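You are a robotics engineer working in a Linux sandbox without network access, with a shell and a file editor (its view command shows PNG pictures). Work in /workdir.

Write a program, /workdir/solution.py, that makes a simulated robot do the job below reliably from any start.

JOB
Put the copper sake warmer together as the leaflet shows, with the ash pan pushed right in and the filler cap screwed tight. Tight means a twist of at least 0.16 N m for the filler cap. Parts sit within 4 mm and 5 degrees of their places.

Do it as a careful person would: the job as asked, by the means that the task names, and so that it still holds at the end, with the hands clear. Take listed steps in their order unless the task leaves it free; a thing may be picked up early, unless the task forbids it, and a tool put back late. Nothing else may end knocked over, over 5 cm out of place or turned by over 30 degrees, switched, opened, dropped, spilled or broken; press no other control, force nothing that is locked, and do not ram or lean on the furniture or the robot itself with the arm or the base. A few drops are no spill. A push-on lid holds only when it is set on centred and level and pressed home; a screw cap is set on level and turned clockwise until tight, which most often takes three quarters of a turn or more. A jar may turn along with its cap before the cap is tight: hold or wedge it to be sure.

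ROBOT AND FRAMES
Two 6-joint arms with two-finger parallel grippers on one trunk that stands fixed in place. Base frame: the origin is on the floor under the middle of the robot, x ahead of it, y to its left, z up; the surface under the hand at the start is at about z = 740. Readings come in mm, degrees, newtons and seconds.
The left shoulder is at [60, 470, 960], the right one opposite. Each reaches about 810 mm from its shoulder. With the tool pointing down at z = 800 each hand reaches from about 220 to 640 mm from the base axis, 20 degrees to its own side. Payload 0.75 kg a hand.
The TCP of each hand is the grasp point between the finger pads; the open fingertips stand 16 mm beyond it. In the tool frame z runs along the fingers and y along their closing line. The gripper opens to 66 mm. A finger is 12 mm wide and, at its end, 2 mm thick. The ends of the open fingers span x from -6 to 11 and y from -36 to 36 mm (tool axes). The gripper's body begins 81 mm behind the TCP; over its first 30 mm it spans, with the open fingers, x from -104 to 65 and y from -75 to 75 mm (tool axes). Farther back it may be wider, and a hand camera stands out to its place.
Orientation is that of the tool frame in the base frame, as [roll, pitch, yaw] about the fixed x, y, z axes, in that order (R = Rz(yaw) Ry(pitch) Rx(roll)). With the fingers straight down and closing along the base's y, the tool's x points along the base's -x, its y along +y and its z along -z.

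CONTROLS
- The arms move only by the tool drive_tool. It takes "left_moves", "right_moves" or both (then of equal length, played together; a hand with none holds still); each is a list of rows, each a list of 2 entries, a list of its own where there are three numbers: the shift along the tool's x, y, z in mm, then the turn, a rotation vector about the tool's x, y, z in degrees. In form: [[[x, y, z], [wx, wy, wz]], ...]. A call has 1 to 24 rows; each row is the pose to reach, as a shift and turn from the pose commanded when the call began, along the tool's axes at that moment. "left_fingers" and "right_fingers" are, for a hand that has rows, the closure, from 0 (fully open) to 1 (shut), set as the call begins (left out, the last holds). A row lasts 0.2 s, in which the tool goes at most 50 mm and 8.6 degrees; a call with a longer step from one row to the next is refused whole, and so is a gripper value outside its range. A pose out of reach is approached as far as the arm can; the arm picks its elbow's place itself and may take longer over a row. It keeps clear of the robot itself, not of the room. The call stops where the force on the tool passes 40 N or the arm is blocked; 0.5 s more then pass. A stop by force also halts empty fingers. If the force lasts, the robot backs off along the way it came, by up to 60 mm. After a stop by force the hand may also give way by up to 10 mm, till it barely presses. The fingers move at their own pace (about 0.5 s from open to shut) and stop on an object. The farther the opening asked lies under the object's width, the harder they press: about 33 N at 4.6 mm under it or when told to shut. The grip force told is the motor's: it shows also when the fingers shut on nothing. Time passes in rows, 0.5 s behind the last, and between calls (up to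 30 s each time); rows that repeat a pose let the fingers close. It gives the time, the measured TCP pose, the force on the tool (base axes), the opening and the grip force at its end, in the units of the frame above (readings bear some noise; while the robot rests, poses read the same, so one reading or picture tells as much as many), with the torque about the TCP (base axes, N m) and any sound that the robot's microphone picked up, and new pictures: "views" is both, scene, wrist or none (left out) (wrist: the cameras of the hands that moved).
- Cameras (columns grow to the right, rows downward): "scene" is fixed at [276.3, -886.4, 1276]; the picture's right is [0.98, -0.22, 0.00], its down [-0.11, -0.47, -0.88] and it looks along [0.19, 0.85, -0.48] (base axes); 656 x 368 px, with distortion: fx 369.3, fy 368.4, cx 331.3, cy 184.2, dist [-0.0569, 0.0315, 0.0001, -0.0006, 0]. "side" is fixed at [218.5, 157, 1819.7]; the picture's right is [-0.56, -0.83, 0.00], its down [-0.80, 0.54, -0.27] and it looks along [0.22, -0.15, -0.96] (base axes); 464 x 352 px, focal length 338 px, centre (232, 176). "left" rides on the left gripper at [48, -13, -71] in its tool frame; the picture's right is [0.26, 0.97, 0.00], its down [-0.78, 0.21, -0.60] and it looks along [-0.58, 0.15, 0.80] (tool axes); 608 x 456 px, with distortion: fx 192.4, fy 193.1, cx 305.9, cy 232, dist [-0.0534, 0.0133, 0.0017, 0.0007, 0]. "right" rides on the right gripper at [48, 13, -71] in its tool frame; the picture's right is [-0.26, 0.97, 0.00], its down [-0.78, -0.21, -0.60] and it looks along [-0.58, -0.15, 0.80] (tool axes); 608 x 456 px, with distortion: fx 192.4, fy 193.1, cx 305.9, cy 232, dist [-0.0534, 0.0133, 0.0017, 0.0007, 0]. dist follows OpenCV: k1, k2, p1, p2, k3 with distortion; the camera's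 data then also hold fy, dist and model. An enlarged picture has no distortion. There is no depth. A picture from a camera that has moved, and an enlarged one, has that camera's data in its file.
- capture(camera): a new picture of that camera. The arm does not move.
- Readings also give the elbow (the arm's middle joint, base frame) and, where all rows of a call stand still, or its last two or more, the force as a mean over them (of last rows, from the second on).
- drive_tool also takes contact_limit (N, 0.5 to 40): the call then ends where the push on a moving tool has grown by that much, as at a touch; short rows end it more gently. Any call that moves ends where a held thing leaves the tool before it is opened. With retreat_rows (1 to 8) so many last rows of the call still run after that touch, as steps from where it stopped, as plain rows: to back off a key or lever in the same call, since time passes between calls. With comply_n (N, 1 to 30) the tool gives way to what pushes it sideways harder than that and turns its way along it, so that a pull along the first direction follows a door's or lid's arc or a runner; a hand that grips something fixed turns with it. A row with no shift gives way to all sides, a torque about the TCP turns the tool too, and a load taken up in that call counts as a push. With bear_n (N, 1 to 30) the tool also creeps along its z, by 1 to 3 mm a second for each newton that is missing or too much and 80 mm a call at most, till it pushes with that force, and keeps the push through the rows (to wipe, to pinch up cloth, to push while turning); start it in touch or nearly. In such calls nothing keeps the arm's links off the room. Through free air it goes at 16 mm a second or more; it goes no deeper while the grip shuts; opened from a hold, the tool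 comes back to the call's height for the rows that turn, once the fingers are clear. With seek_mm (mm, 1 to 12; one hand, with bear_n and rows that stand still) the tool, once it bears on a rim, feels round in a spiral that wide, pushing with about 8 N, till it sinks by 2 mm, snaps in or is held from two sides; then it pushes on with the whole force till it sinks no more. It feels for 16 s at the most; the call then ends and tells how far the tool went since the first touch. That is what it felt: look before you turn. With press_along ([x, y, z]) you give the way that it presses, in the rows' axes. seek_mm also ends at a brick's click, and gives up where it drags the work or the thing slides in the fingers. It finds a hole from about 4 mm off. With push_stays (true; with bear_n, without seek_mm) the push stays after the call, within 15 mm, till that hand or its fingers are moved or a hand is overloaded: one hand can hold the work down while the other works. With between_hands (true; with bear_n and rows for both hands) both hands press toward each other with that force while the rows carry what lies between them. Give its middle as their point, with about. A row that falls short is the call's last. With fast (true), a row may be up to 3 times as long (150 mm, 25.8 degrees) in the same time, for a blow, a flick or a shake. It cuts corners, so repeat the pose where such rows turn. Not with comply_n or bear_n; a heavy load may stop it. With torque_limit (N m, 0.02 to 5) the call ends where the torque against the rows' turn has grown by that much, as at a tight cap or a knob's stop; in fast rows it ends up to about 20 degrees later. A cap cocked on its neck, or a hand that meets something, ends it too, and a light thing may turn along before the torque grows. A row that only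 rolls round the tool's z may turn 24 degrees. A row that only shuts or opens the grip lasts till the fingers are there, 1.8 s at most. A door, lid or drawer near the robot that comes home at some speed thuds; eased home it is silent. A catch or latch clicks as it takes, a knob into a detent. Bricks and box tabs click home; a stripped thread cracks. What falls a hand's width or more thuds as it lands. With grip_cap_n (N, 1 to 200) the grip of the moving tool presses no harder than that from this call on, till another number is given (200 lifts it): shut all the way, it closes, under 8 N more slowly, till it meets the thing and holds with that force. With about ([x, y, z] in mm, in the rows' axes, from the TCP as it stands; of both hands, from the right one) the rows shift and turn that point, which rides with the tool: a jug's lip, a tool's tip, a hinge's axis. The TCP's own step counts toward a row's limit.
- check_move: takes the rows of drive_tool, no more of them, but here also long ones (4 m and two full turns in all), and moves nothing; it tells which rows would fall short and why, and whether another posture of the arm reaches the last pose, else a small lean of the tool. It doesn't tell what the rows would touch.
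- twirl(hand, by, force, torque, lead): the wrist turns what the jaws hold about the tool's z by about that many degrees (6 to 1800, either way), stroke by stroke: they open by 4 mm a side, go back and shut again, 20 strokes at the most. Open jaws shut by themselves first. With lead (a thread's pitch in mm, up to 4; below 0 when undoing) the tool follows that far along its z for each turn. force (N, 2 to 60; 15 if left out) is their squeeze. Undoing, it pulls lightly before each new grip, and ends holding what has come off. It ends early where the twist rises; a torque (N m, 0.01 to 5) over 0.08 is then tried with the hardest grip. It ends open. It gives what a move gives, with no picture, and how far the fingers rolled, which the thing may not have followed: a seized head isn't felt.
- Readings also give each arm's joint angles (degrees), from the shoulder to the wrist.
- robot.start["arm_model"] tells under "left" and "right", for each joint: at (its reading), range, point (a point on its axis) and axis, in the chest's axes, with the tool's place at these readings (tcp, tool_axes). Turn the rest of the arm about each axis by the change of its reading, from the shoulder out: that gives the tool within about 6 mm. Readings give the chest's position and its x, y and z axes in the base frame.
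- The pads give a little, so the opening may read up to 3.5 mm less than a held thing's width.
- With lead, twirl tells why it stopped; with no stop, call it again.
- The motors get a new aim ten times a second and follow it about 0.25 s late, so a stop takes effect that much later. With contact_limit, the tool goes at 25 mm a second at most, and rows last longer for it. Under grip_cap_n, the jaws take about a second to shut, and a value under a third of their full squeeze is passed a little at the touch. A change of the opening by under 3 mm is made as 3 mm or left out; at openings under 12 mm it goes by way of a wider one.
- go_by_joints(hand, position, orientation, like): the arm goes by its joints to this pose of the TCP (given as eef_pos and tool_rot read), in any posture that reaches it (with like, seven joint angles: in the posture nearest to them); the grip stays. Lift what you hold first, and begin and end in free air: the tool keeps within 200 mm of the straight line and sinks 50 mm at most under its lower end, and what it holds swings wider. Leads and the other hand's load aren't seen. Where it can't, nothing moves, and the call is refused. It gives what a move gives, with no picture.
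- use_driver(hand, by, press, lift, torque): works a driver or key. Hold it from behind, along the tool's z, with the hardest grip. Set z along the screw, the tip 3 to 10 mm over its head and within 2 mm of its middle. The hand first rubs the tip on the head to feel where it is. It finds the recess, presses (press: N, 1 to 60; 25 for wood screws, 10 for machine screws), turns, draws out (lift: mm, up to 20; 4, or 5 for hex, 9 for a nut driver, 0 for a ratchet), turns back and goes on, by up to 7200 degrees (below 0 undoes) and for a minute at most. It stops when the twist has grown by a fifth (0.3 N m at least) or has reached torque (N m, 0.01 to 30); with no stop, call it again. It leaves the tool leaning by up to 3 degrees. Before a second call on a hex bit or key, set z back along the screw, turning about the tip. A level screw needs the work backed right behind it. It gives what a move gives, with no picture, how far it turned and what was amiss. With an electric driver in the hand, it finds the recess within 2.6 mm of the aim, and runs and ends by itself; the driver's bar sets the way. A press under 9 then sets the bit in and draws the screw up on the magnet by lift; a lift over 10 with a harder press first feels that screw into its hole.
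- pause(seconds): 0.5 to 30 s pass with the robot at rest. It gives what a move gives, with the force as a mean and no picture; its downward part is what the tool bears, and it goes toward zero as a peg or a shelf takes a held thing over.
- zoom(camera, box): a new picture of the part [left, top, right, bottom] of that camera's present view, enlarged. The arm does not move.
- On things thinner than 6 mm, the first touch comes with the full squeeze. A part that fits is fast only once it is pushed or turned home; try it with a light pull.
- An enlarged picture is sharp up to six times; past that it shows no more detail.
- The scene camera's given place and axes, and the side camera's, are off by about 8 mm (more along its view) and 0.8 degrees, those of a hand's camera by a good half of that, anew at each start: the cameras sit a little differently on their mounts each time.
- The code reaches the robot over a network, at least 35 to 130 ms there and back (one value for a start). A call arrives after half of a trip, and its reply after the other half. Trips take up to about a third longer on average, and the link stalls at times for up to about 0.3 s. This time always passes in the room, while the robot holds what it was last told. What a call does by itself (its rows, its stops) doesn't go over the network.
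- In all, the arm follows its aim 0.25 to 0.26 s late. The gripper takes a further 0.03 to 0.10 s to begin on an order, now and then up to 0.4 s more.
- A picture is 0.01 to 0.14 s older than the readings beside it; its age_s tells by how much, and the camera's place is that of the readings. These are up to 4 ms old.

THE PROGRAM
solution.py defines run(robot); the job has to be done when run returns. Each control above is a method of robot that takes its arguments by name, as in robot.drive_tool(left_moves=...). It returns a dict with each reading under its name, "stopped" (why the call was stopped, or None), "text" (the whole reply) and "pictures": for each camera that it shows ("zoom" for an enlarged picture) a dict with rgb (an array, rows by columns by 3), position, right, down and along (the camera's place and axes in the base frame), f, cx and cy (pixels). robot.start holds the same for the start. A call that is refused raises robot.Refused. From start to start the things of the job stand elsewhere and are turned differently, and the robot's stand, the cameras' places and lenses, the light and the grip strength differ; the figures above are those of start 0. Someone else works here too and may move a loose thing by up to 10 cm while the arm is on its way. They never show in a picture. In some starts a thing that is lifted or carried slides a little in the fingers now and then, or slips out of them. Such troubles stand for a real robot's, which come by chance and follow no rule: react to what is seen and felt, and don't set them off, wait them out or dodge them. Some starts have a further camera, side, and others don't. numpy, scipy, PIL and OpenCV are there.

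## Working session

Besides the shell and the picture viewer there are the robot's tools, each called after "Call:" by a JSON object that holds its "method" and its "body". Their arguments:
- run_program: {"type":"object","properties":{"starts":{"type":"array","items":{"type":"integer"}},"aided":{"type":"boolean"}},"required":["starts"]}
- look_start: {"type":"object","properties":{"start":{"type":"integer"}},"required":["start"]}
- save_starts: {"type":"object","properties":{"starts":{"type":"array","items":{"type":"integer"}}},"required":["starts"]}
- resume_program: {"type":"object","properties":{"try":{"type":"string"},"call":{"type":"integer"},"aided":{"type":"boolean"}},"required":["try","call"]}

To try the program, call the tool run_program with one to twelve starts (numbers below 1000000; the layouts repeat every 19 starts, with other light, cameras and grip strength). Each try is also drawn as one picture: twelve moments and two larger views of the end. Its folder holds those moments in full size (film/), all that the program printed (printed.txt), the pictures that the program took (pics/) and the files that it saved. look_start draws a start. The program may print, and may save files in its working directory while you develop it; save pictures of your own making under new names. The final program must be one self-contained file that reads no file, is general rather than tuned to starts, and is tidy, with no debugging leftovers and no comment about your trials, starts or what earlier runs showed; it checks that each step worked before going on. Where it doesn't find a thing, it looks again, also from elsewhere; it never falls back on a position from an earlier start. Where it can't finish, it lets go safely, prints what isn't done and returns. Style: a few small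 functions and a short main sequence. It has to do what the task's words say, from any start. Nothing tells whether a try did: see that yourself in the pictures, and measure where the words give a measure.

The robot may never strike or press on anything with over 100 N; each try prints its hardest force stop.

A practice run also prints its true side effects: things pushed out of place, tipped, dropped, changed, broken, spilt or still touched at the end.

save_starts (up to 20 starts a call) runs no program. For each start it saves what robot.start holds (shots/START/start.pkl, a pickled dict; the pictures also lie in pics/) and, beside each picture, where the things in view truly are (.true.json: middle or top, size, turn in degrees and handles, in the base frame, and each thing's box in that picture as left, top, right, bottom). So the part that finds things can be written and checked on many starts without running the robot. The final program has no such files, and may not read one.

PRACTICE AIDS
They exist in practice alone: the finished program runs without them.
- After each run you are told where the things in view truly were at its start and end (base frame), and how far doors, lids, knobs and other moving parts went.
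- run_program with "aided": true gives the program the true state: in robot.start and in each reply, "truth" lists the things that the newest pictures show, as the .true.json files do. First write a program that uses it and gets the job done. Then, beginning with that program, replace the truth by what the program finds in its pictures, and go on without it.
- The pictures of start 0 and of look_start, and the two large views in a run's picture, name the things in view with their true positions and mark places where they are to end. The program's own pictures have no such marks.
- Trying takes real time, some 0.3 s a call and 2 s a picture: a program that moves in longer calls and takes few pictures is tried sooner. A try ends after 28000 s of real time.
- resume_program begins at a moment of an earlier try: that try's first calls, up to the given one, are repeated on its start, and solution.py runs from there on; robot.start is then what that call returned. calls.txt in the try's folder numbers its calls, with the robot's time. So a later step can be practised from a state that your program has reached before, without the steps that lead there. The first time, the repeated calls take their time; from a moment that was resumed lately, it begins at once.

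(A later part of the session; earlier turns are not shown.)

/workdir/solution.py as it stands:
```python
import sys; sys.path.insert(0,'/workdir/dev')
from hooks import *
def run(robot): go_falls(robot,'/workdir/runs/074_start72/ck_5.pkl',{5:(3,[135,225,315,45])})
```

View /tmp/a.png

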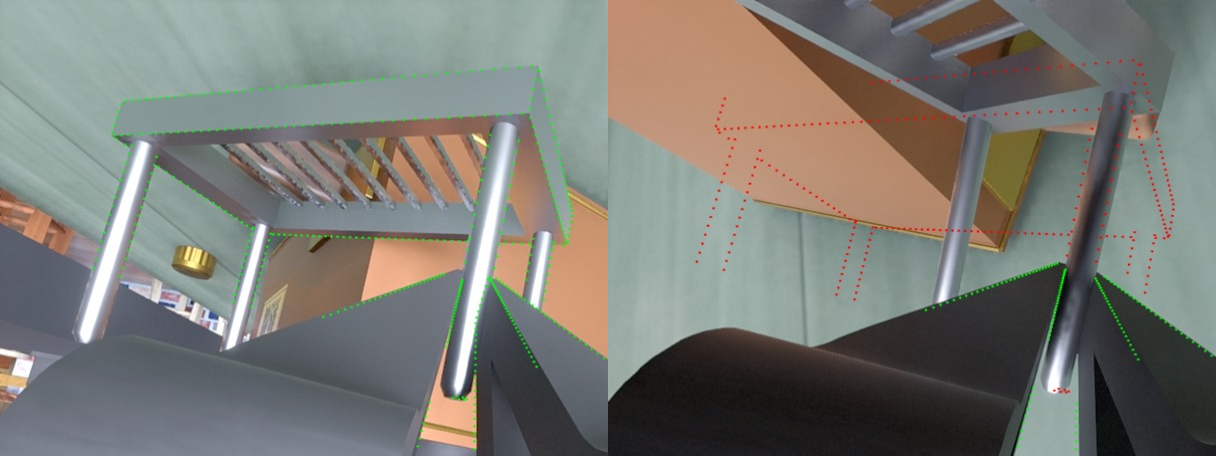

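```bash
cd /workdir/runs/081_start72; sed 's/  */ /g' trace.txt | grep -a -E "^#46[6-7] " | cut -c1-200; python3 -c "
import cv2,numpy as np
ims=[cv2.resize(cv2.imread('ov/%03d.jpg'%n),(456,342)) for n in (363,566,603,668,735,775)]
cv2.imwrite('/tmp/b.png',np.vstack([np.hstack(ims[:3]),np.hstack(ims[3:])]))"
```

```text
#466 grip 0 -> 4.2
#467 mv l [ 0. 0. 60.] miss [ 0.1 0.3 -0.6 -0.1 -0.2 0.1] F [ 0. 0. -0.] w0.0 STOP ow 7 (left hand): the held thing left the tool; the commanded pose is now the measured one 
#467 SETBACK the grill is not where it was
#467 recover
```

View /tmp/b.png

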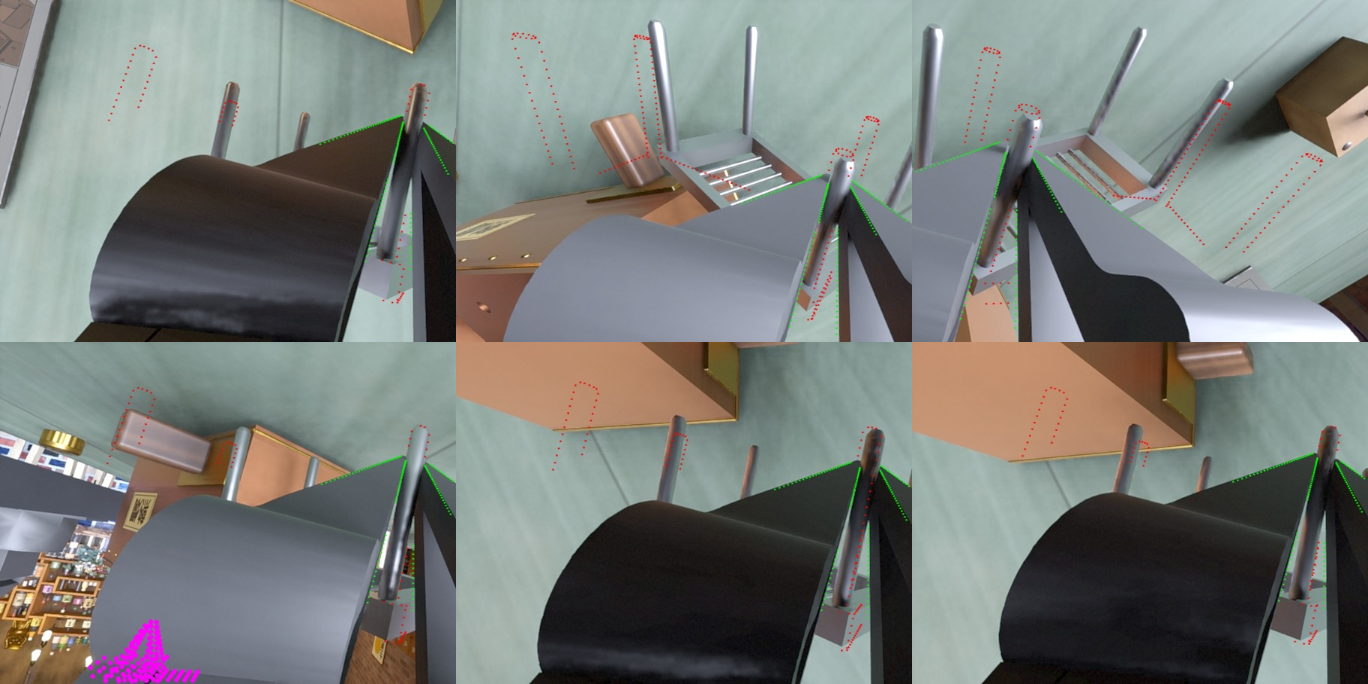

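```bash
cd /workdir; ls; wc -l src/*; cat dev/final.sh; cat dev/build.py
```

```text
__pycache__
dev
pics
runs
shots
solution.py
src
start0
truth19.pkl
  109 src/a_geometry.py
  183 src/b_shapes.py
  176 src/c_vision.py
  134 src/d_belief.py
  227 src/e_arm.py
  196 src/f_cell.py
  202 src/g_hands.py
   84 src/h_body.py
  280 src/i_job.py
 1591 total
#!/bin/bash
cd /workdir/dev && python3 -c "import build; open('/workdir/solution.py','w').write(build.text())" && python3 -m py_compile /workdir/solution.py && wc -l /workdir/solution.py
import glob
def text(): return ''.join(open(f).read() for f in sorted(glob.glob('/workdir/src/[a-z]_*.py'))).rstrip()+'\n'
def load():
    open('/workdir/dev/main.py','w').write(text())
    import importlib,sys
    sys.path.insert(0,'/workdir/dev'); importlib.invalidate_caches()
    return importlib.import_module('main')
```

```bash
cd /workdir; cat src/g_hands.py
```

```text
# ---------------------------------------------------------------- handling

PINCH = np.array([2.2, 0, 11])
STAND = (186, 855)  # x and z of the front edge of the robot's stand, with a margin


def grasp_pose(hold, tilt):
    banked = pose(hold.point, UP * hold.heading) @ pose(turn=(hold.bank, 0, 0))
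    return banked @ tool_pose(-hold.deeper * UP, 0, tilt) @ pose(-PINCH)


def comfort(scene, arm, T, opening, part, hover, leeway=0):
    """How well the hand can stand at T, and hover off it; minus infinity out of reach or against something."""
    back = T @ pose(-35 * UP)
    slack = min(arm.slack(T), arm.slack(back), arm.slack(pose(hover) @ T)) - 8 + leeway
    bend, askew = arm.posture(T)
    if slack < 0 or bend < 0.17 or abs(arm.swivel(T)) > 150:
        return -np.inf
    if any(arm.posture(raised(T, height))[1] > 150 for height in range(0, 250, 50)):
        return -np.inf
    points = np.vstack([apply(place, hand_points(opening)) for place in (T, back)])
    robot = [np.maximum(*(points[:, ::2] - STAND).T), norm((points - arm.shoulder)[:, :2], axis=1) - 140]
    others = [other.clearance(points) for other in scene.known() if other is not part]
    room = np.min([points[:, 2] - TABLE] + robot + others, 0) + leeway
    strain = np.exp(-room.clip(0) / 5).sum() + 3 * np.exp(-slack / 20) + askew / 60 + abs(tilt_of(T) - 15) / 30
    return -strain - 3 * np.exp(-bend / 0.15) if room.min() > 0 else -np.inf


def grasps(part, tilts):
    return [(hold, grasp_pose(hold, tilt)) for hold in part.holds for tilt in tilts if tilt in hold.tilts]


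def choose_grasp(scene, arm, part, goals, hover, tilts):
    """The grasp that suits both where the part stands and one of the goals."""
    def options():
        for hold, G in grasps(part, tilts):
            here, turn = best((comfort(scene, arm, part.world @ turn @ G, hold.opening, part, 45 * UP), turn)
                              for turn in part.turns)
            if here > -np.inf:
                there = max(comfort(scene, arm, goal @ G, hold.opening, part, hover) for goal in goals)
                yield here + there + RANDOM.normal(0, scene.whim), (hold, turn, G)
    return best(options())


def astray(thing, T, way=UP):
    """How far the corners of a thing lie from their places at T, mainly across the way."""
    miss = apply(T, thing.shape.corners[:16]) - apply(thing.world, thing.shape.corners[:16])
    return norm(miss - 0.7 * np.outer(miss @ way, way), axis=1).max()


def bring(thing, T, within=np.inf, way=UP, tries=4, speed=60):
    """Moves what an arm carries to T, and corrects till the readings agree."""
    for _ in range(tries):
        thing.carrier.move(T @ inv(thing.T), speed)
        if astray(thing, T, way) < within:
            return


def take(scene, arm, part, hold, grasp):
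    """Closes the fingers on a part, looking at it on the way there."""
    arm.grip(hold.opening)
    above = (TOP if part is scene.body else part.height) - hold.point[2]
    before = grasp @ pose(-UP * min(36, (above + 13) / -grasp[2, 2]))
    arm.travel(raised(part.world @ before, 40), SAFE)
    scene.look(arm, part, np.vstack([part.corners, around(arm.world[:3, 3], 30)]), 2, 0.5)
    for _ in range(3):
        bring(arm.fingers, part.world @ before)
        scene.look(arm, part, around(apply(part.world @ grasp, PINCH), 45), 0.3, 0.45)
        if astray(arm.fingers, part.world @ before, arm.world[:3, 2]) < 3:
            break
    bring(arm.fingers, part.world @ grasp, 1.5, tries=3, speed=40)
    if norm(twist(arm.fingers.world, part.world @ grasp)[:3]) > 6:
        raise Setback(f"the hand does not get to the {part.name}")
    arm.grip(0)
    if not -4.2 < arm.opening - hold.width < 4:
        raise Setback(f"the fingers missed the {part.name}")


def let_go(arm, opening):
    arm.move(arm.world)
    arm.grip(opening)
    arm.move(arm.within_reach(raised(arm.world @ pose(-35 * UP), 10)), 60)


def seize(scene, arm, part, goals, hover, tilts):
    ease, choice = choose_grasp(scene, arm, part, goals, hover, tilts)
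    if ease == -np.inf:
        raise Missing(part, "is out of reach")
    part.hold, turn, grasp = choice
    scene.clear_for(arm)
    take(scene, arm, part, part.hold, turn @ grasp)
    if part.carrier is None:
        part.origin = part.world @ turn
    part.put(part.world @ turn, (1.5, 1.5, 1.5, 2, 2, 0.01), arm)


def pick_up(scene, arm, part, goals, hover, tilts):
    seize(scene, arm, part, goals, hover, tilts)
    arm.move(arm.within_reach(raised(arm.world, 60)), 60)
    scene.look(arm, part, part.corners, 6 if part.fallen else 1)


def choose_goal(scene, part, goals, hover):
    """The goal that suits the grasp as it has turned out."""
    return best((comfort(scene, part.carrier, goal @ inv(part.T), part.hold.opening, part, hover, 5), goal)
                for goal in goals)


def carry(scene, part, goals, hover):
    """Brings a held part to hover off the goal that suits its arm best, and gives that goal."""
    scene.clear_for(part.carrier)
    _, goal = choose_goal(scene, part, goals, hover)
    tallest = max(other.corners[:, 2].max() for other in scene.known() if other is not part)
    part.carrier.travel(pose(hover) @ goal @ inv(part.T), tallest + part.hold.point[2] + 30)
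    return goal


def handy(scene, part, T):
    """Whether the arm that is to fit the part can well take it at T."""
    leeway = -8 if part.fallen else 0
    return any(comfort(scene, part.arm, T @ turn @ G, hold.opening, part, 45 * UP, leeway) > -8
               for hold, G in grasps(part, part.tilts) for turn in part.turns)


def free_spots(scene, part, lane):
    """Places on the table outside the lane, in easy reach of the arm that is to fit the part, each with its turns."""
    others = [(lane, 45)] + [(other.corners, 28) for other in scene.known() if other is not part]

    def free(points):
        x, y = points.T[:2]
        return (x.min() > STAND[0] + 15 and min(scene.ends) + 10 < y.min() and y.max() < max(scene.ends) - 10
                and all(min(outside(other, points), outside(points, other)) > room for other, room in others))

    grid = [np.array((x, y, TABLE)) for x in range(260, 620, 20) for y in range(-700, 700, 20)]
    grid = [spot for spot in grid if 320 < norm((spot - part.arm.shoulder)[:2]) < 540 and outside(lane, spot) > 70]
    tried = []
    for spot in sorted(grid, key=lambda spot: norm(spot - part.world[:3, 3])):
        if len(tried) < 25 and all(norm(spot - other) > 35 for other in tried):
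            goals = [pose(spot) @ turn for turn in TURNS]
            goals = [goal for goal in goals if free(apply(goal, part.shape.corners))]
            tried += [spot] * bool(goals)
            goals = [goal for goal in goals if handy(scene, part, goal if part.period else goals[0])]
            if goals:
                yield goals


def put_down(scene, part, goals):
    part.origin = choose_goal(scene, part, goals, 25 * UP)[1]
    arm, goal = part.carrier, carry(scene, part, [part.origin], 25 * UP)
    scene.look(arm, part, part.corners)
    bring(part, goal, speed=40)
    part.stand(part.world, 2)
    let_go(arm, part.hold.opening)
    scene.look(arm, part, around(goal[:3, 3], part.radius + 20))


def set_aside(scene, part, lane):
    """Moves a part to a free spot outside the lane, if a hand can take it."""
    for goals in free_spots(scene, part, lane):
        ease, arm = best((choose_grasp(scene, arm, part, goals, 25 * UP, STEEP_TILTS)[0], arm) for arm in scene.arms)
        if ease > -np.inf:
            pick_up(scene, arm, part, goals, 25 * UP, STEEP_TILTS)
            return put_down(scene, part, goals)


def pan_lane(T):
    """The body at T with the room that the ash pan needs before it."""
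    return apply(T, [(-125, 70, 0), (180, 70, 0), (180, -70, 0), (-35, -230, 0), (-125, -230, 0)])


def turn_up(scene, part):
    """Turns a fallen part a quarter back where it lies, or at a better spot if no grasp suits both ends there."""
    turns = [turn @ part.stances[part.back].frame @ inv(part.frame) for turn in TURNS]
    free_hands(scene)
    if choose_grasp(scene, part.arm, part, [part.world @ turn for turn in turns], 25 * UP, part.tilts)[0] == -np.inf:
        set_aside(scene, part, pan_lane(scene.body.world))
    pick_up(scene, part.arm, part, [part.world @ turn for turn in turns], 25 * UP, part.tilts)
    part.assume(part.back)
    part.hold = part.hold._replace(point=UP * part.height / 2)
    part.put(part.world, (2, 2, 2, 3, 3, 0.01), part.arm)
    put_down(scene, part, [part.origin @ turn for turn in TURNS])


def fetch(scene, part, host, place, hover):
    """Brings a part to hover off its place in the host, by way of a nearer spot if no grasp suits both ends."""
    while part.fallen:
        turn_up(scene, part)
    goals = [host.world @ place @ turn for turn in part.turns]
    if part.carrier is not part.arm or choose_goal(scene, part, goals, hover)[0] == -np.inf:
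        free_hands(scene)
        if choose_grasp(scene, part.arm, part, goals, hover, part.tilts)[0] == -np.inf and not part.foot:
            set_aside(scene, part, pan_lane(scene.body.world))
        pick_up(scene, part.arm, part, goals, hover, part.tilts)
    return inv(host.world) @ carry(scene, part, [host.world @ place @ turn for turn in part.turns], hover)


def free_hands(scene):
    """Stands whatever the hands hold back where it was taken from."""
    for part in [arm.load for arm in scene.arms if arm.load]:
        put_down(scene, part, [part.origin])
```

```bash
cd /workdir; cat src/a_geometry.py src/b_shapes.py
```

```text
"""Puts the copper sake warmer together with two soft arms and their hand cameras.

Lengths are in mm and angles in degrees. A pose is a 4 x 4 matrix; a twist is a shift and a
rotation vector. Every part is known by its edges. One Kalman filter holds the poses of the parts
together with the errors of the arms' readings, and each picture corrects both.
"""
import itertools
from collections import namedtuple
from functools import partial

import cv2
import numpy as np
from numpy.linalg import inv, norm, solve
from scipy.spatial import ConvexHull
from scipy.spatial.transform import Rotation

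TABLE = 740.0
UP = np.array([0.0, 0.0, 1.0])
TILTS, STEEP_TILTS = range(0, 50, 5), range(0, 70, 5)
RANDOM = np.random.default_rng(0)


class Setback(Exception):
    """Something did not go as it should."""


class Missing(Setback):
    """A part has to be looked for anew."""

    def __init__(self, part, reason="is not where it was"):
        super().__init__(f"the {part.name} {reason}")
        self.part = part


# ---------------------------------------------------------------- geometry

def pose(shift=(0, 0, 0), turn=(0, 0, 0)):
    T = np.eye(4)
    T[:3, :3] = cv2.Rodrigues(np.radians(np.array(turn, float)))[0]
    T[:3, 3] = shift
    return T


def rotvec(T):
    return Rotation.from_matrix(T[:3, :3]).as_rotvec(degrees=True)


def apply(T, points):
    return np.asarray(points, float) @ T[:3, :3].T + T[:3, 3]


def unit(v):
    return v / (norm(v, axis=-1, keepdims=True) + 1e-9)


def heading(v):
    return np.degrees(np.arctan2(v[1], v[0]))


def tilt_of(T):
    return np.degrees(np.arccos(-T[2, 2].clip(-1, 1)))


def nudge(d):
    return pose(d[:3], d[3:])


def gap(A, B):
    """The twist from A to B, in the axes of A."""
    D = inv(A) @ B
    return np.r_[D[:3, 3], rotvec(D)]


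def twist(A, B):
    """The twist from A to B, in base axes."""
    return np.r_[B[:3, 3] - A[:3, 3], rotvec(B @ inv(A))]


def twisted(T, d):
    out = pose(turn=d[3:]) @ T
    out[:3, 3] = T[:3, 3] + d[:3]
    return out


def raised(T, height):
    return pose(UP * height) @ T


def adjoint(T):
    """Maps a twist in the frame T to the same motion in the frame above it."""
    R = T[:3, :3]
    return np.block([[R, np.radians(np.cross(T[:3, 3], R.T).T)], [0 * R, R]])


def around(point, reach):
    return point + reach * np.vstack([np.eye(3), -np.eye(3)])


def outside(outline, points):
    """How far the nearest of some points lies outside the convex outline of others, seen from above."""
    hull = cv2.convexHull(outline[:, :2].astype(np.float32))
    return -max(cv2.pointPolygonTest(hull, point[:2], True) for point in np.atleast_2d(points).astype(float).tolist())


def best(scored):
    """The pair of a score and a choice with the highest score."""
    return max(scored, key=lambda pair: pair[0], default=(-np.inf, None))


# ---------------------------------------------------------------- shapes

class Shape:
    """Edge points with their steps along the edge, round rods, and convex solids that hide things."""

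    def __init__(self, step=2.5):
        self.step, self.solids = step, []
        self.edges, self.rods, self.corners = np.zeros((0, 6)), np.zeros((0, 8)), np.zeros((0, 3))

    def line(self, *points, r=0, taper=0):
        for a, b in zip(np.array(points, float), np.array(points[1:], float)):
            n = int(norm(b - a) / self.step) + 1
            gone = (np.arange(n)[:, None] + 0.5) / n * (b - a)
            along = np.c_[a + gone, np.tile((b - a) / n, (n, 1))]
            if r:
                self.rods = np.vstack([self.rods, np.c_[along, r + taper * norm(gone, axis=1), np.full(n, taper)]])
            else:
                self.edges = np.vstack([self.edges, along])
        return self

    def ring(self, r, z, x=0, y=0):
        a = np.linspace(0, 2 * np.pi, max(12, int(2 * np.pi * r / self.step)), endpoint=False)
        c, s = r * np.cos(a), r * np.sin(a)
        self.edges = np.vstack([self.edges, np.c_[x + c, y + s, z + 0 * a, -s * a[1], c * a[1], 0 * a]])
        return self

    def rect(self, x0, x1, y0, y1, z, r=0):
        return self.line((x0, y0, z), (x1, y0, z), (x1, y1, z), (x0, y1, z), (x0, y0, z), r=r)

    def panel(self, x0, x1, y, z0, z1):
        return self.line((x0, y, z0), (x1, y, z0), (x1, y, z1), (x0, y, z1), (x0, y, z0))

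    def solid(self, points):
        self.corners = np.vstack([self.corners, points])
        self.solids.append(np.unique(ConvexHull(points).equations.round(4), axis=0))
        return self

    def block(self, x0, x1, y0, y1, z0, z1):
        return self.solid(list(itertools.product((x0, x1), (y0, y1), (z0, z1))))

    def box(self, x0, x1, y0, y1, z0, z1, foot=True):
        for x, y in itertools.product((x0, x1), (y0, y1)):
            self.line((x, y, z0), (x, y, z1))
        if foot:
            self.rect(x0, x1, y0, y1, z0)
        return self.rect(x0, x1, y0, y1, z1).block(x0, x1, y0, y1, z0, z1)

    def rounded(self, x0, x1, y0, y1, z0, z1, r):
        x0, x1, y0, y1, z0, z1 = x0 + r, x1 - r, y0 + r, y1 - r, z0 + r, z1 - r
        for x, y in itertools.product((x0, x1), (y0, y1)):
            self.line((x, y, z0), (x, y, z1), r=r)
        self.rect(x0, x1, y0, y1, z0, r).rect(x0, x1, y0, y1, z1, r)
        return self.solid(np.vstack([around(corner, r) for corner in itertools.product((x0, x1), (y0, y1), (z0, z1))]))

    def drum(self, r, z0, z1, x=0, y=0, taper=0):
        self.line((x, y, z0), (x, y, z1), r=r, taper=taper)
        a, ends = np.arange(20) * np.pi / 10, ((r, z0), (r + taper * (z1 - z0), z1))
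        return self.solid(np.vstack([np.c_[x + r * np.cos(a), y + r * np.sin(a), z + 0 * a] for r, z in ends]))

    def stress(self, feature):
        """Adds the edges of a small feature so often that it counts beside the long ones."""
        self.edges = np.vstack([self.edges] + [feature.edges] * 4)
        self.rods = np.vstack([self.rods] + [feature.rods] * 4)
        return self

    def moved(self, T):
        """A copy of the shape at the pose T."""
        shape = Shape()
        shape.corners, shape.solids = apply(T, self.corners), [planes @ inv(T) for planes in self.solids]
        shape.edges, shape.rods = (np.c_[apply(T, rows[:, :3]), rows[:, 3:6] @ T[:3, :3].T, rows[:, 6:]]
                                   for rows in (self.edges, self.rods))
        return shape

    def outline(self, eye):
        """The edge points, with the rods' sides as they are seen from eye."""
        points, steps, r, taper = np.hsplit(self.rods, [3, 6, 7])
        aside, rise = np.cross(unit(steps), eye - points), (unit(steps) * (eye - points)).sum(1, keepdims=True)
        lean = np.clip((r + taper * rise) / norm(aside, axis=1, keepdims=True), -1, 1)
        toward = np.cross(unit(aside), unit(steps))
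        sides = [lean * toward + side * np.sqrt(1 - lean ** 2) * unit(aside) for side in (1, -1)]
        flare = taper * norm(steps, axis=1, keepdims=True)
        return np.vstack([self.edges] + [np.c_[points + r * out, steps + flare * out] for out in sides])

    def distance(self, points):
        return np.min([(points @ planes[:, :3].T + planes[:, 3]).max(1) for planes in self.solids], 0)

    def hides(self, points, eye, margin):
        hidden = np.zeros(len(points), bool)
        for planes in self.solids:
            a = points @ planes[:, :3].T + planes[:, 3] - margin
            b = planes[:, :3] @ eye + planes[:, 3] - margin
            t = a / (a - b + 1e-12)
            enter = np.where(a > 0, np.where(b > 0, 2, t), 0).max(1)
            hidden |= enter < np.where((b > 0) & (a <= 0), t, 1).min(1)
        return hidden


FIRE_HOLE, NECK, BATH, TOP = -72.0, 165.5, 52.1, 126.0
LEGS = list(itertools.product((-22, 22), (-50.1, 50.1)))
WELLS, PROBE_HOLE = ((-33, 23.7), (33, 23.7)), (36, -37.3)


def body_shape():
    shape = Shape(4).box(-125.2, 125.2, -70, 70, 0, TOP, foot=False).rect(-12.2, 116.6, -61.9, 61.9, TOP)
    shape.ring(28.7, TOP, FIRE_HOLE).panel(-107.8, -36.3, -70, 11.4, 38.7)
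    shape.panel(17, 87.1, -70, 49.3, 85.3).panel(19.3, 84.8, -70, 51.6, 83)
    for x, y in LEGS:
        shape.ring(3.4, TOP, FIRE_HOLE + x, y)
    shape.drum(10.5, TOP, 137, NECK).ring(9.4, 138.2, NECK).drum(15, 121, TOP, NECK).ring(15, TOP, NECK)
    return shape.block(125, NECK + 13, -12, 12, 70, 121)


def pan_shape():
    shape = Shape().rect(-32.1, 32.1, -19.2, 70.6, 24.6).panel(-31.8, 31.8, 77.3, 0, 24.6)
    for x, z in itertools.product((-35.4, 35.4), (0, 24.6)):
        shape.line((x, -22.6, z), (x, 74, z))
    plan = ((35.4, -22.6), (35.4, 74), (31.8, 77.3))
    shape.solid([(side * x, y, z) for side in (-1, 1) for x, y in plan for z in (0, 24.6)])
    return shape.box(-40, 40, -25.4, -22.6, 0, 30.8).rounded(-8, 8, -70, -25.4, 0, 24.1, 2.9)


def pot_shape():
    return Shape().drum(28, 1, 75.5).ring(28, 75.5).ring(23.3, 76).ring(28, 1)


def briquette_shape():
    return Shape().drum(22.1, 0, 45.7).ring(22.1, 45.7).ring(22.1, 0).ring(2.8, 45.7)


def grill_shape():
    shape = Shape().box(-27, 27, -56, 56, 54, 64).rect(-22, 22, -45.1, 45.1, 64)
    for x, y in LEGS:
        shape.drum(2.85, 0.5, 54, x, y).ring(2.4, 0.5, x, y)
    return shape


def cover_shape(seated=False):
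    """The rim of the seated cover is copper on copper and does not show."""
    shape = (Shape.block if seated else Shape.box)(Shape(), -68.8, 68.8, -66.9, 66.9, 7.6, 10)
    shape.rounded(-44, -1.2, -35.9, -22.3, 10, 33.3, 2.5).ring(24.8, 10, *WELLS[0]).ring(24.8, 10, *WELLS[1])
    return shape.stress(Shape().ring(3, 10, *PROBE_HOLE))


def beaker_shape():
    return Shape().drum(24, 1.5, 115.7).ring(24, 115.7).ring(21, 116).ring(24, 1.5)


def lid_shape():
    return Shape(2).drum(25, 7, 11).ring(25, 7).ring(25, 11).ring(23, 13).drum(7, 13, 27).ring(7, 13).ring(6, 29)


def thermometer_shape():
    shape = Shape(2).drum(18, 70, 83).ring(17.8, 70).ring(18, 83).ring(15.8, 84).drum(2.45, 4, 70)
    return shape.stress(Shape().drum(0.6, 0, 4, taper=0.46)).block(-0.5, 0.5, -0.5, 0.5, 0, 4)


def cap_shape():
    return Shape(2).drum(15.9, 1, 17).ring(15.9, 1).ring(15.9, 17).ring(13.9, 19)


def finger_shape(opening):
    shape = Shape(1.5)
    for side in (-1, 1):
        def at(x, y, z):
            return x, side * (opening / 2 + y), z
        shape.line(at(-15.9, 3.5, -24.6), at(-2.8, 0, 16.4), at(7.3, 0, 16.4), at(16.1, 3.1, -24.6))
        shape.line(at(7.3, 1.1, 16.4), at(16.4, 17.3, -24.6))
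        section = ((7.2, 16.3, 0.1, 1), (-2.7, 16.3, 0.1, 1), (19, -39, 4.4, 22.5), (-20, -39, 4.9, 22.5))
        shape.solid([at(x, y, z) for x, z, inner, outer in section for y in (inner, outer)])
        shape.solid([at(x, y, z) for x in (-25, 25) for y in (6, 32) for z in (-85, -42)])
    return shape.block(-30, 30, -75, 75, -125, -81)


def hand_points(opening):
    """Points on the outside of the fingers, the gripper's body, the camera and the wrist."""
    fingers = [(2 + x * (5 + 0.27 * back), side * (opening / 2 + y * (1 + 0.4 * back)), 16 - back)
               for back, x, y, side in itertools.product(range(0, 90, 11), (-1, 1), (0, 1), (-1, 1))]
    return np.array([*fingers, *itertools.product((-30, -10, 10, 30), range(-77, 78, 22), (-79, -103, -125)),
                     *itertools.product((48, 68), (-25, 0, 25), (-68, -95)),
                     *itertools.product(range(-106, -40, 15), range(-30, 31, 15), (-92, -118)),
                     *itertools.product((-35, 35), (-35, 0, 35), range(-210, -140, 30))])
```

```bash
cd /workdir; cat src/d_belief.py src/f_cell.py
```

```text
# ---------------------------------------------------------------- what is where

TURNS = [pose(turn=UP * yaw) for yaw in range(0, 360, 15)]
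Hold = namedtuple("Hold", "point heading width opening tilts bank deeper", defaults=[STEEP_TILTS, 0, 0])
Stance = namedtuple("Stance", "frame level plan holds period tilts back", defaults=[360, range(-50, -20, 5), 0])


class Belief:
    """A Kalman filter over the errors of all its members."""

    def __init__(self):
        self.P, self.members = np.zeros((0, 0)), []

    def join(self, member, doubt):
        member.span = slice(len(self.P), len(self.P) + len(doubt))
        self.members.append(member)
        self.P = np.pad(self.P, (0, len(doubt)))
        self.forget(member.span, doubt)

    def forget(self, span, doubt, keep=0.0):
        self.P[span] *= keep
        self.P[:, span] *= keep
        self.P[span, span] += (1 - keep ** 2) * np.diag(np.square(doubt, dtype=float))

    def learn(self, G, d, information, flaws):
        """Takes in a fit that moved a pose by the twist d. G: how the pose depends on the errors.

        flaws is the covariance of what even a sharp picture may be off by.
        """
        spread = G @ self.P @ G.T + 1e-9 * np.eye(6)
        gain = self.P @ G.T @ inv(np.eye(6) + information @ (spread + flaws))
        correction = gain @ (inv(spread) + information) @ d
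        self.P = self.P - gain @ information @ G @ self.P
        self.P = (self.P + self.P.T) / 2
        for member in self.members:
            member.correct(correction[member.span])


class Thing:
    """A rigid thing with a pose in the frame of what carries it, or in the base frame."""

    def __init__(self, belief, shape, carrier=None, T=pose(), doubt=(0,) * 6):
        self.belief, self.shape, self.carrier, self.T = belief, shape, carrier, T
        belief.join(self, doubt)

    @property
    def world(self):
        return self.T if self.carrier is None else self.carrier.world @ self.T

    def influence(self):
        """How the thing moves in the base frame with each error of the filter."""
        G = np.zeros((6, len(self.belief.P))) if self.carrier is None else self.carrier.influence()
        G[:, self.span] += adjoint(self.world)
        return G

    def correct(self, d):
        self.T = self.T @ nudge(d)

    def put(self, world, doubt, carrier=None):
        self.carrier, self.T = carrier, world if carrier is None else inv(carrier.world) @ world
        self.belief.forget(self.span, doubt)


class Part(Thing):
    """A part, which the given arm is to fit with its fingers at one of the tilts.

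    level: height of the top edges; period: the turn after which it looks the same, 0 if round;
    foot: how high it stands over the table. Its first stance is upright; the others are fallen ones,
    which fingers that lean back can turn by a quarter into the stance numbered back.
    """

    def __init__(self, name, arm, shape, level, holds, period=0, foot=0, tilts=TILTS):
        super().__init__(arm.belief, shape)
        self.name, self.arm, self.foot, self.upright, self.seated = name, arm, foot, shape, shape
        self.found, self.hold, self.origin, self.fallen, self.frame = False, None, None, None, pose()
        self.stances = [Stance(pose(), level, shape.edges[abs(shape.edges[:, 2] - level) < 3.5], holds, period, tilts)]
        self.assume(0)

    def assume(self, fallen):
        """Describes the part by the stance of this number."""
        if fallen != self.fallen:
            self.fallen, self.T = fallen, self.T @ self.frame @ inv(self.stances[fallen].frame)
            self.frame, self.level, self.plan, self.holds, self.period, self.tilts, self.back = self.stances[fallen]
            self.shape, self.turns = self.upright.moved(self.frame), TURNS[::self.period // 15 or 1]
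            self.radius, self.height = norm(self.shape.corners[:, :2], axis=1).max(), self.shape.corners[:, 2].max()

    @property
    def corners(self):
        return apply(self.world, self.shape.corners)

    def clearance(self, points):
        """How far points of the base frame keep off the part and the room under it."""
        return self.shape.distance(np.maximum(apply(inv(self.world), points), (-np.inf, -np.inf, self.level - 2)))

    def loosen(self, doubt):
        """Allows for a small move: on the table a slide, elsewhere also a lean."""
        free = 0.02 if self.carrier is None else 1
        spread = doubt * np.array([1, 1, free, free, free, bool(self.period) * min(1, 60 / self.radius)])
        self.belief.P[self.span, self.span] += np.diag(spread ** 2)

    def stand(self, world, doubt):
        """Says that the part stands on the table at about this pose."""
        upright = pose((*world[:2, 3], TABLE + self.foot), UP * heading(world[:, 0]))
        loose = 2 if self.foot else 0.1
        self.put(upright, (doubt, doubt, 2 * loose, loose, loose, min(doubt, 6) if self.period else 0.01))


def fallen_drum(part):
    """The stance of a tall round part on its side."""
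    half, r, hold = part.height / 2, part.radius, part.holds[0]
    plan = Shape().rect(-half, half, -r, r, r).rect(-half, half, -r / 2, r / 2, r)
    holds = [Hold(UP * r, way, hold.width, hold.opening, range(least, 50), bank, 4)
             for way, least in ((0, -50), (180, 0)) for bank in range(-30, 31, 15)]
    yield Stance(pose((-half, 0, r), (0, 90, 0)), r, plan.edges, holds)


def fallen_grill():
    """The stances of the grill on its side, where only a leg serves to right it, on its end and on its back."""
    def plan(half, level):
        shape = Shape().rect(22, 32, -half - 5.5, half + 5.5, level)
        return shape.rect(-32, 22, -half - 3, -half + 3, level).rect(-32, 22, half - 3, half + 3, level).edges

    def across(point):
        return [Hold(point, 0, 54, 66, range(-50, 40)), Hold(point, 180, 54, 66, range(30))]

    edge = [Hold((27, 0, 50), way, 10, 30) for way in (-90, 90)]
    legs = [Hold((-15, 50.1 * side, 47), 0, 5.5, 24, range(-45, 50), -side * bank)
            for side in (-1, 1) for bank in range(0, 50, 15)]
    quarter, rims = pose(turn=90 * UP), Shape().rect(-56, 56, -27, 27, 10).rect(-45, 45, -22, 22, 10).edges
    yield Stance(pose((-32, 0, 27), (0, 90, 0)), 52, plan(50, 52), edge + legs)
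    yield Stance(pose((-32, 0, 56), (0, 90, 0)) @ quarter, 109, plan(22, 109), across((27, 0, 56)))
    yield Stance(pose(64 * UP, (0, 180, 0)) @ quarter, 10, rims, across(8 * UP), 180, back=2)


# ---------------------------------------------------------------- looking

SAFE = 980  # a height at which the fingers clear everything
# Where the left hand takes its pictures, as x, y, z, yaw and tilt; the right hand mirrors it.
ROUND_A_PLACE = ((-50, 10, 1000, -10, 10), (-50, 70, 1000, -30, 0), (-50, -30, 1000, 15, 5))
STATIONS = ((430, 40, 1050, -10, 35), (370, 40, 1000, -35, 0), (520, 140, 1020, 15, 20),
            (400, 240, 1020, -45, 25), (550, 330, 1000, -10, 20), (370, 330, 1000, 10, 5))


class Scene:
    def __init__(self, robot):
        self.robot, self.belief, self.whim, self.ends = robot, Belief(), 0, None
        self.arms = self.left, self.right = left, right = [Arm(robot, self.belief, name) for name in ("left", "right")]
        walls = [Hold((-113, 6, 113), 90, 26, 46), Hold((121, -15, 110), 90, 8.6, 30)]
        walls += [Hold((x, -66, 110), way, 8, 30) for x, way in ((2, 180), (40, 180), (20, 0), (60, 0))]
        handle = [Hold((0, y, 13), 90, 16, 34, tilts) for y, tilts in ((-44, range(15)), (-38, range(15, 70)))]
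        frame = [Hold((0, y, 60), 90, 54, 66) for y in (0, -30)]
        legs = [Hold(apply(pose((-22, 50.1 * side, 17), way * UP), (2, 0, 0)), way, 5.5, 24, range(45, 70))
                for side in (-1, 1) for way in -side * np.arange(-5, 90, 10)]
        dial = [Hold((0, 0, 80), way, 36, 50) for way in range(0, 360, 10)]
        self.body = Part("body", right, body_shape(), TOP, walls, 360)
        self.cover = Part("bath cover", right, cover_shape(), 10, [Hold((-15, -28.8, 21), 180, 13.4, 34)], 360)
        self.pan = Part("ash pan", left, pan_shape(), 26, handle, 360, tilts=(20, 25, 30))
        self.grill = Part("grill", left, grill_shape(), 64, frame + legs, 180, tilts=range(0, 45, 5))
        self.pot = Part("fire pot", left, pot_shape(), 76, [Hold((0, 0, 70), 0, 56, 66)])
        self.beakers = [Part("beaker", right, beaker_shape(), 116, [Hold((0, 0, 103), 0, 48, 62)]) for _ in range(2)]
        self.lids = [Part("beaker lid", right, lid_shape(), 12, [Hold((0, 0, 23), 0, 14, 34)]) for _ in range(2)]
        self.briquette = Part("briquette", left, briquette_shape(), 46, [Hold((0, 0, 42), 0, 44, 60)])
        self.thermometer = Part("thermometer", left, thermometer_shape(), 83, dial, foot=3.5, tilts=STEEP_TILTS)
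        self.cap = Part("filler cap", right, cap_shape(), 18, [Hold((-2.2, 0, 11), 0, 32, 50)], tilts=[0])
        self.cover.seated, self.thermometer.turns = cover_shape(seated=True), [pose()]
        self.grill.stances += fallen_grill()
        for part in (self.pot, self.briquette, *self.beakers):
            part.stances += fallen_drum(part)
        self.parts = [member for member in self.belief.members if isinstance(member, Part)]

    def known(self):
        return [part for part in self.parts if part.found]

    def screens(self, arm, but):
        camera, things = arm.camera.world, self.known() + [self.left.fingers, self.right.fingers]
        return [(thing.shape, inv(thing.world) @ camera) for thing in things if thing is not but]

    def compare(self, view, thing, least=25):
        """Fits a thing in a view. Gives the share of its edges that match, and what there is to learn."""
        camera = view.arm.camera
        G = inv(adjoint(thing.world)) @ (thing.influence() - camera.influence())
        prior = inv(camera.world) @ thing.world
        found = best_fit(view, thing.shape, prior, G @ self.belief.P @ G.T, self.screens(view.arm, thing), least)
        if found is None:
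            return None, None
        depth = 0.004 * np.r_[inv(prior)[:3, 3], 0, 0, 0]
        return found[1], (G, gap(prior, found[0]), found[2], np.outer(depth, depth) + 0.05 ** 2 * np.eye(6))

    def match(self, view, thing, enough=0.4, least=25):
        """Corrects the belief by a thing in a view, if it is there."""
        share, lesson = self.compare(view, thing, least)
        if share is None or share < enough:
            return False
        self.belief.learn(*lesson)
        view.T = view.arm.camera.world
        return True

    def replay(self, views):
        """Goes through earlier views, each with its arm as it was read then."""
        for view in views:
            view.arm.recall(*view.reading)
            view.T = view.arm.camera.world
            yield view
        for arm in self.arms:
            arm.recall(*arm.latest)

    def support(self, part, T, views, doubt):
        """How well the nearest views bear out that the part stands at about T."""
        part.stand(T, doubt)
        middle = T[:3, 3] + UP * part.level
        views = sorted((view for view in views if view.shows(middle)), key=lambda view: norm(view.T[:3, 3] - middle))
        shares = [self.compare(view, part)[0] for view in self.replay(views[:4])]
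        shares = [share for share in shares if share is not None]
        return (sum(shares) + 0.1) / (len(shares) + 0.3)

    def vacant(self, T):
        return all(outside(other.corners, T[:2, 3]) > 12 for other in self.known() if other.carrier is None)

    def discover(self, part, tours, enough, stances=1):
        """Searches each tour's views for a part on the table, and takes the best sighting if that is good."""
        part.found, blur, sightings = False, 2 if part is self.body else 1, []
        for fallen, views in itertools.product(range(stances), tours):
            part.assume(fallen)
            places = [spot for spot in spots(views, part, (200, -640), (320, 640), blur) if self.vacant(spot[1])][:6]
            for merit, T in places:
                sightings.append((merit / 2 + self.support(part, T, views, 6 * blur), (fallen, views, T)))
        score, sighting = best(sightings)
        if score > enough:
            part.found, (fallen, views, T) = True, sighting
            part.assume(fallen)
            part.stand(T, 6 * blur)
            for view in self.replay(views):
                self.match(view, part)
        return part.found

    def tour(self, arm, stations):
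        """Pictures from several stations, each matched with the things that are known."""
        views, side = [], np.sign(arm.shoulder[1])
        for x, y, z, yaw, tilt in stations + self.whim * RANDOM.uniform(-1, 1, 5) * (15, 25, 0, 10, 0):
            arm.travel(tool_pose((x, y * side, z), yaw * side, tilt), SAFE)
            views.append(arm.view())
            for thing in [arm.fingers] + self.known():
                self.match(views[-1], thing, 0.55)
        return views

    def survey(self):
        """Finds the body, learns the arms' errors from it, and finds the other parts and the table's ends."""
        views = []
        for arm in self.arms:
            self.clear_for(arm)
            for station in STATIONS:
                views += self.tour(arm, [station])
                if not self.body.found:
                    self.discover(self.body, [views[-1:]], 0.6)
        for view in self.replay(views):
            self.match(view, self.body, 0.55)
        for part in self.parts:
            if not (part.found or self.discover(part, [views], 0.65)):
                self.search(part)
        self.ends = table_ends(views, np.vstack([part.corners for part in self.parts]))

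    def openness(self, part, views, end):
        """Whether the front or back end of a lying part is its mouth, which has a deep shadow inside the rim."""
        rim, vote = Shape().ring(0.9 * part.level, 0), 0
        for view in self.replay(views):
            T = inv(view.T) @ part.world @ part.frame @ pose(UP * (1 + end) * part.shape.corners[:, 0].max())
            points = visible(view, rim, T, self.screens(view.arm, part))[:, :3]
            if len(points) == len(rim.edges) and end * unit(inv(T)[:3, 3])[2] > 0.15:
                inner, outer = sample(view.rgb, view.pixels(apply(T, [0.72 * points, points]))).mean(2) + 0.5
                vote += 0.35 - np.percentile(inner, 15) / np.median(outer)
        return vote

    def search(self, part):
        """Looks for a part round its last place, then all over the table, first with the nearer hand."""
        part.found, last = False, part.world[:3, 3]
        for arm in sorted((arm for arm in self.arms if not arm.load), key=lambda arm: norm(arm.shoulder - last)):
            self.clear_for(arm)
            x, y = np.clip(last[0], 400, 650), np.clip(last[1] * np.sign(arm.shoulder[1]), -50, 500)
            near = self.tour(arm, np.add(ROUND_A_PLACE, (x, y, 0, 0, 0)))
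            if self.discover(part, [near], 0.75):
                return
            views = near + self.tour(arm, np.add(STATIONS, (-20, 40, 0, 10, 5)))
            if self.discover(part, [near, views], 0.62, len(part.stances)):
                hollow = part.fallen and part in (self.pot, *self.beakers)
                if hollow and self.openness(part, views, 1) < self.openness(part, views, -1):
                    part.stand(part.world @ pose(turn=180 * UP), 4)
                return
        part.stand(pose(last), 20)
        raise Setback(f"the {part.name} is not to be found")

    def clear_for(self, worker):
        """Takes every arm but the worker out of the way."""
        for arm in self.arms:
            rest = tool_pose((300, arm.shoulder[1], 1050), 0, 0)
            if arm is not worker and norm(twist(arm.world, rest)[:3]) > 80:
                arm.travel(rest, SAFE)

    def recognise(self, view, thing, doubt, enough, needed):
        """Matches a thing that may have moved a little or, if much of it shows and fits clearly better, a lot."""
        before, trials = self.belief.P, []
        for widen, least, handicap in ((doubt, 14, 0), (4, 65, 0.06), (12, 65, 0.1)):
            self.belief.P = before.copy()
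            thing.loosen(widen)
            share, lesson = self.compare(view, thing, least)
            if share is not None:
                trials.append((share - handicap, (self.belief.P, lesson)))
                if share > 0.6:
                    break
        share, choice = best(trials)
        self.belief.P = choice[0] if share >= enough else before
        if share >= enough:
            self.belief.learn(*choice[1])
        elif needed or len(trials) > 1:
            raise Missing(thing)

    def look(self, arm, part, points, doubt=1.0, enough=0.4, host=None):
        """Corrects the belief by a close picture of a part, and of a host with all that it sits in, if they show."""
        view, hosts = arm.view(points), []
        while host is not None:
            host, hosts = host.carrier, [host] + hosts
        self.match(view, arm.fingers)
        for thing in sorted(hosts + [part], key=lambda thing: isinstance(thing.carrier, Part)):
            if thing is part or thing.carrier is None:
                self.recognise(view, thing, doubt, enough, thing is part)
            else:
                thing.loosen(0.1)
                self.match(view, thing, enough, 14)
        return view
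```

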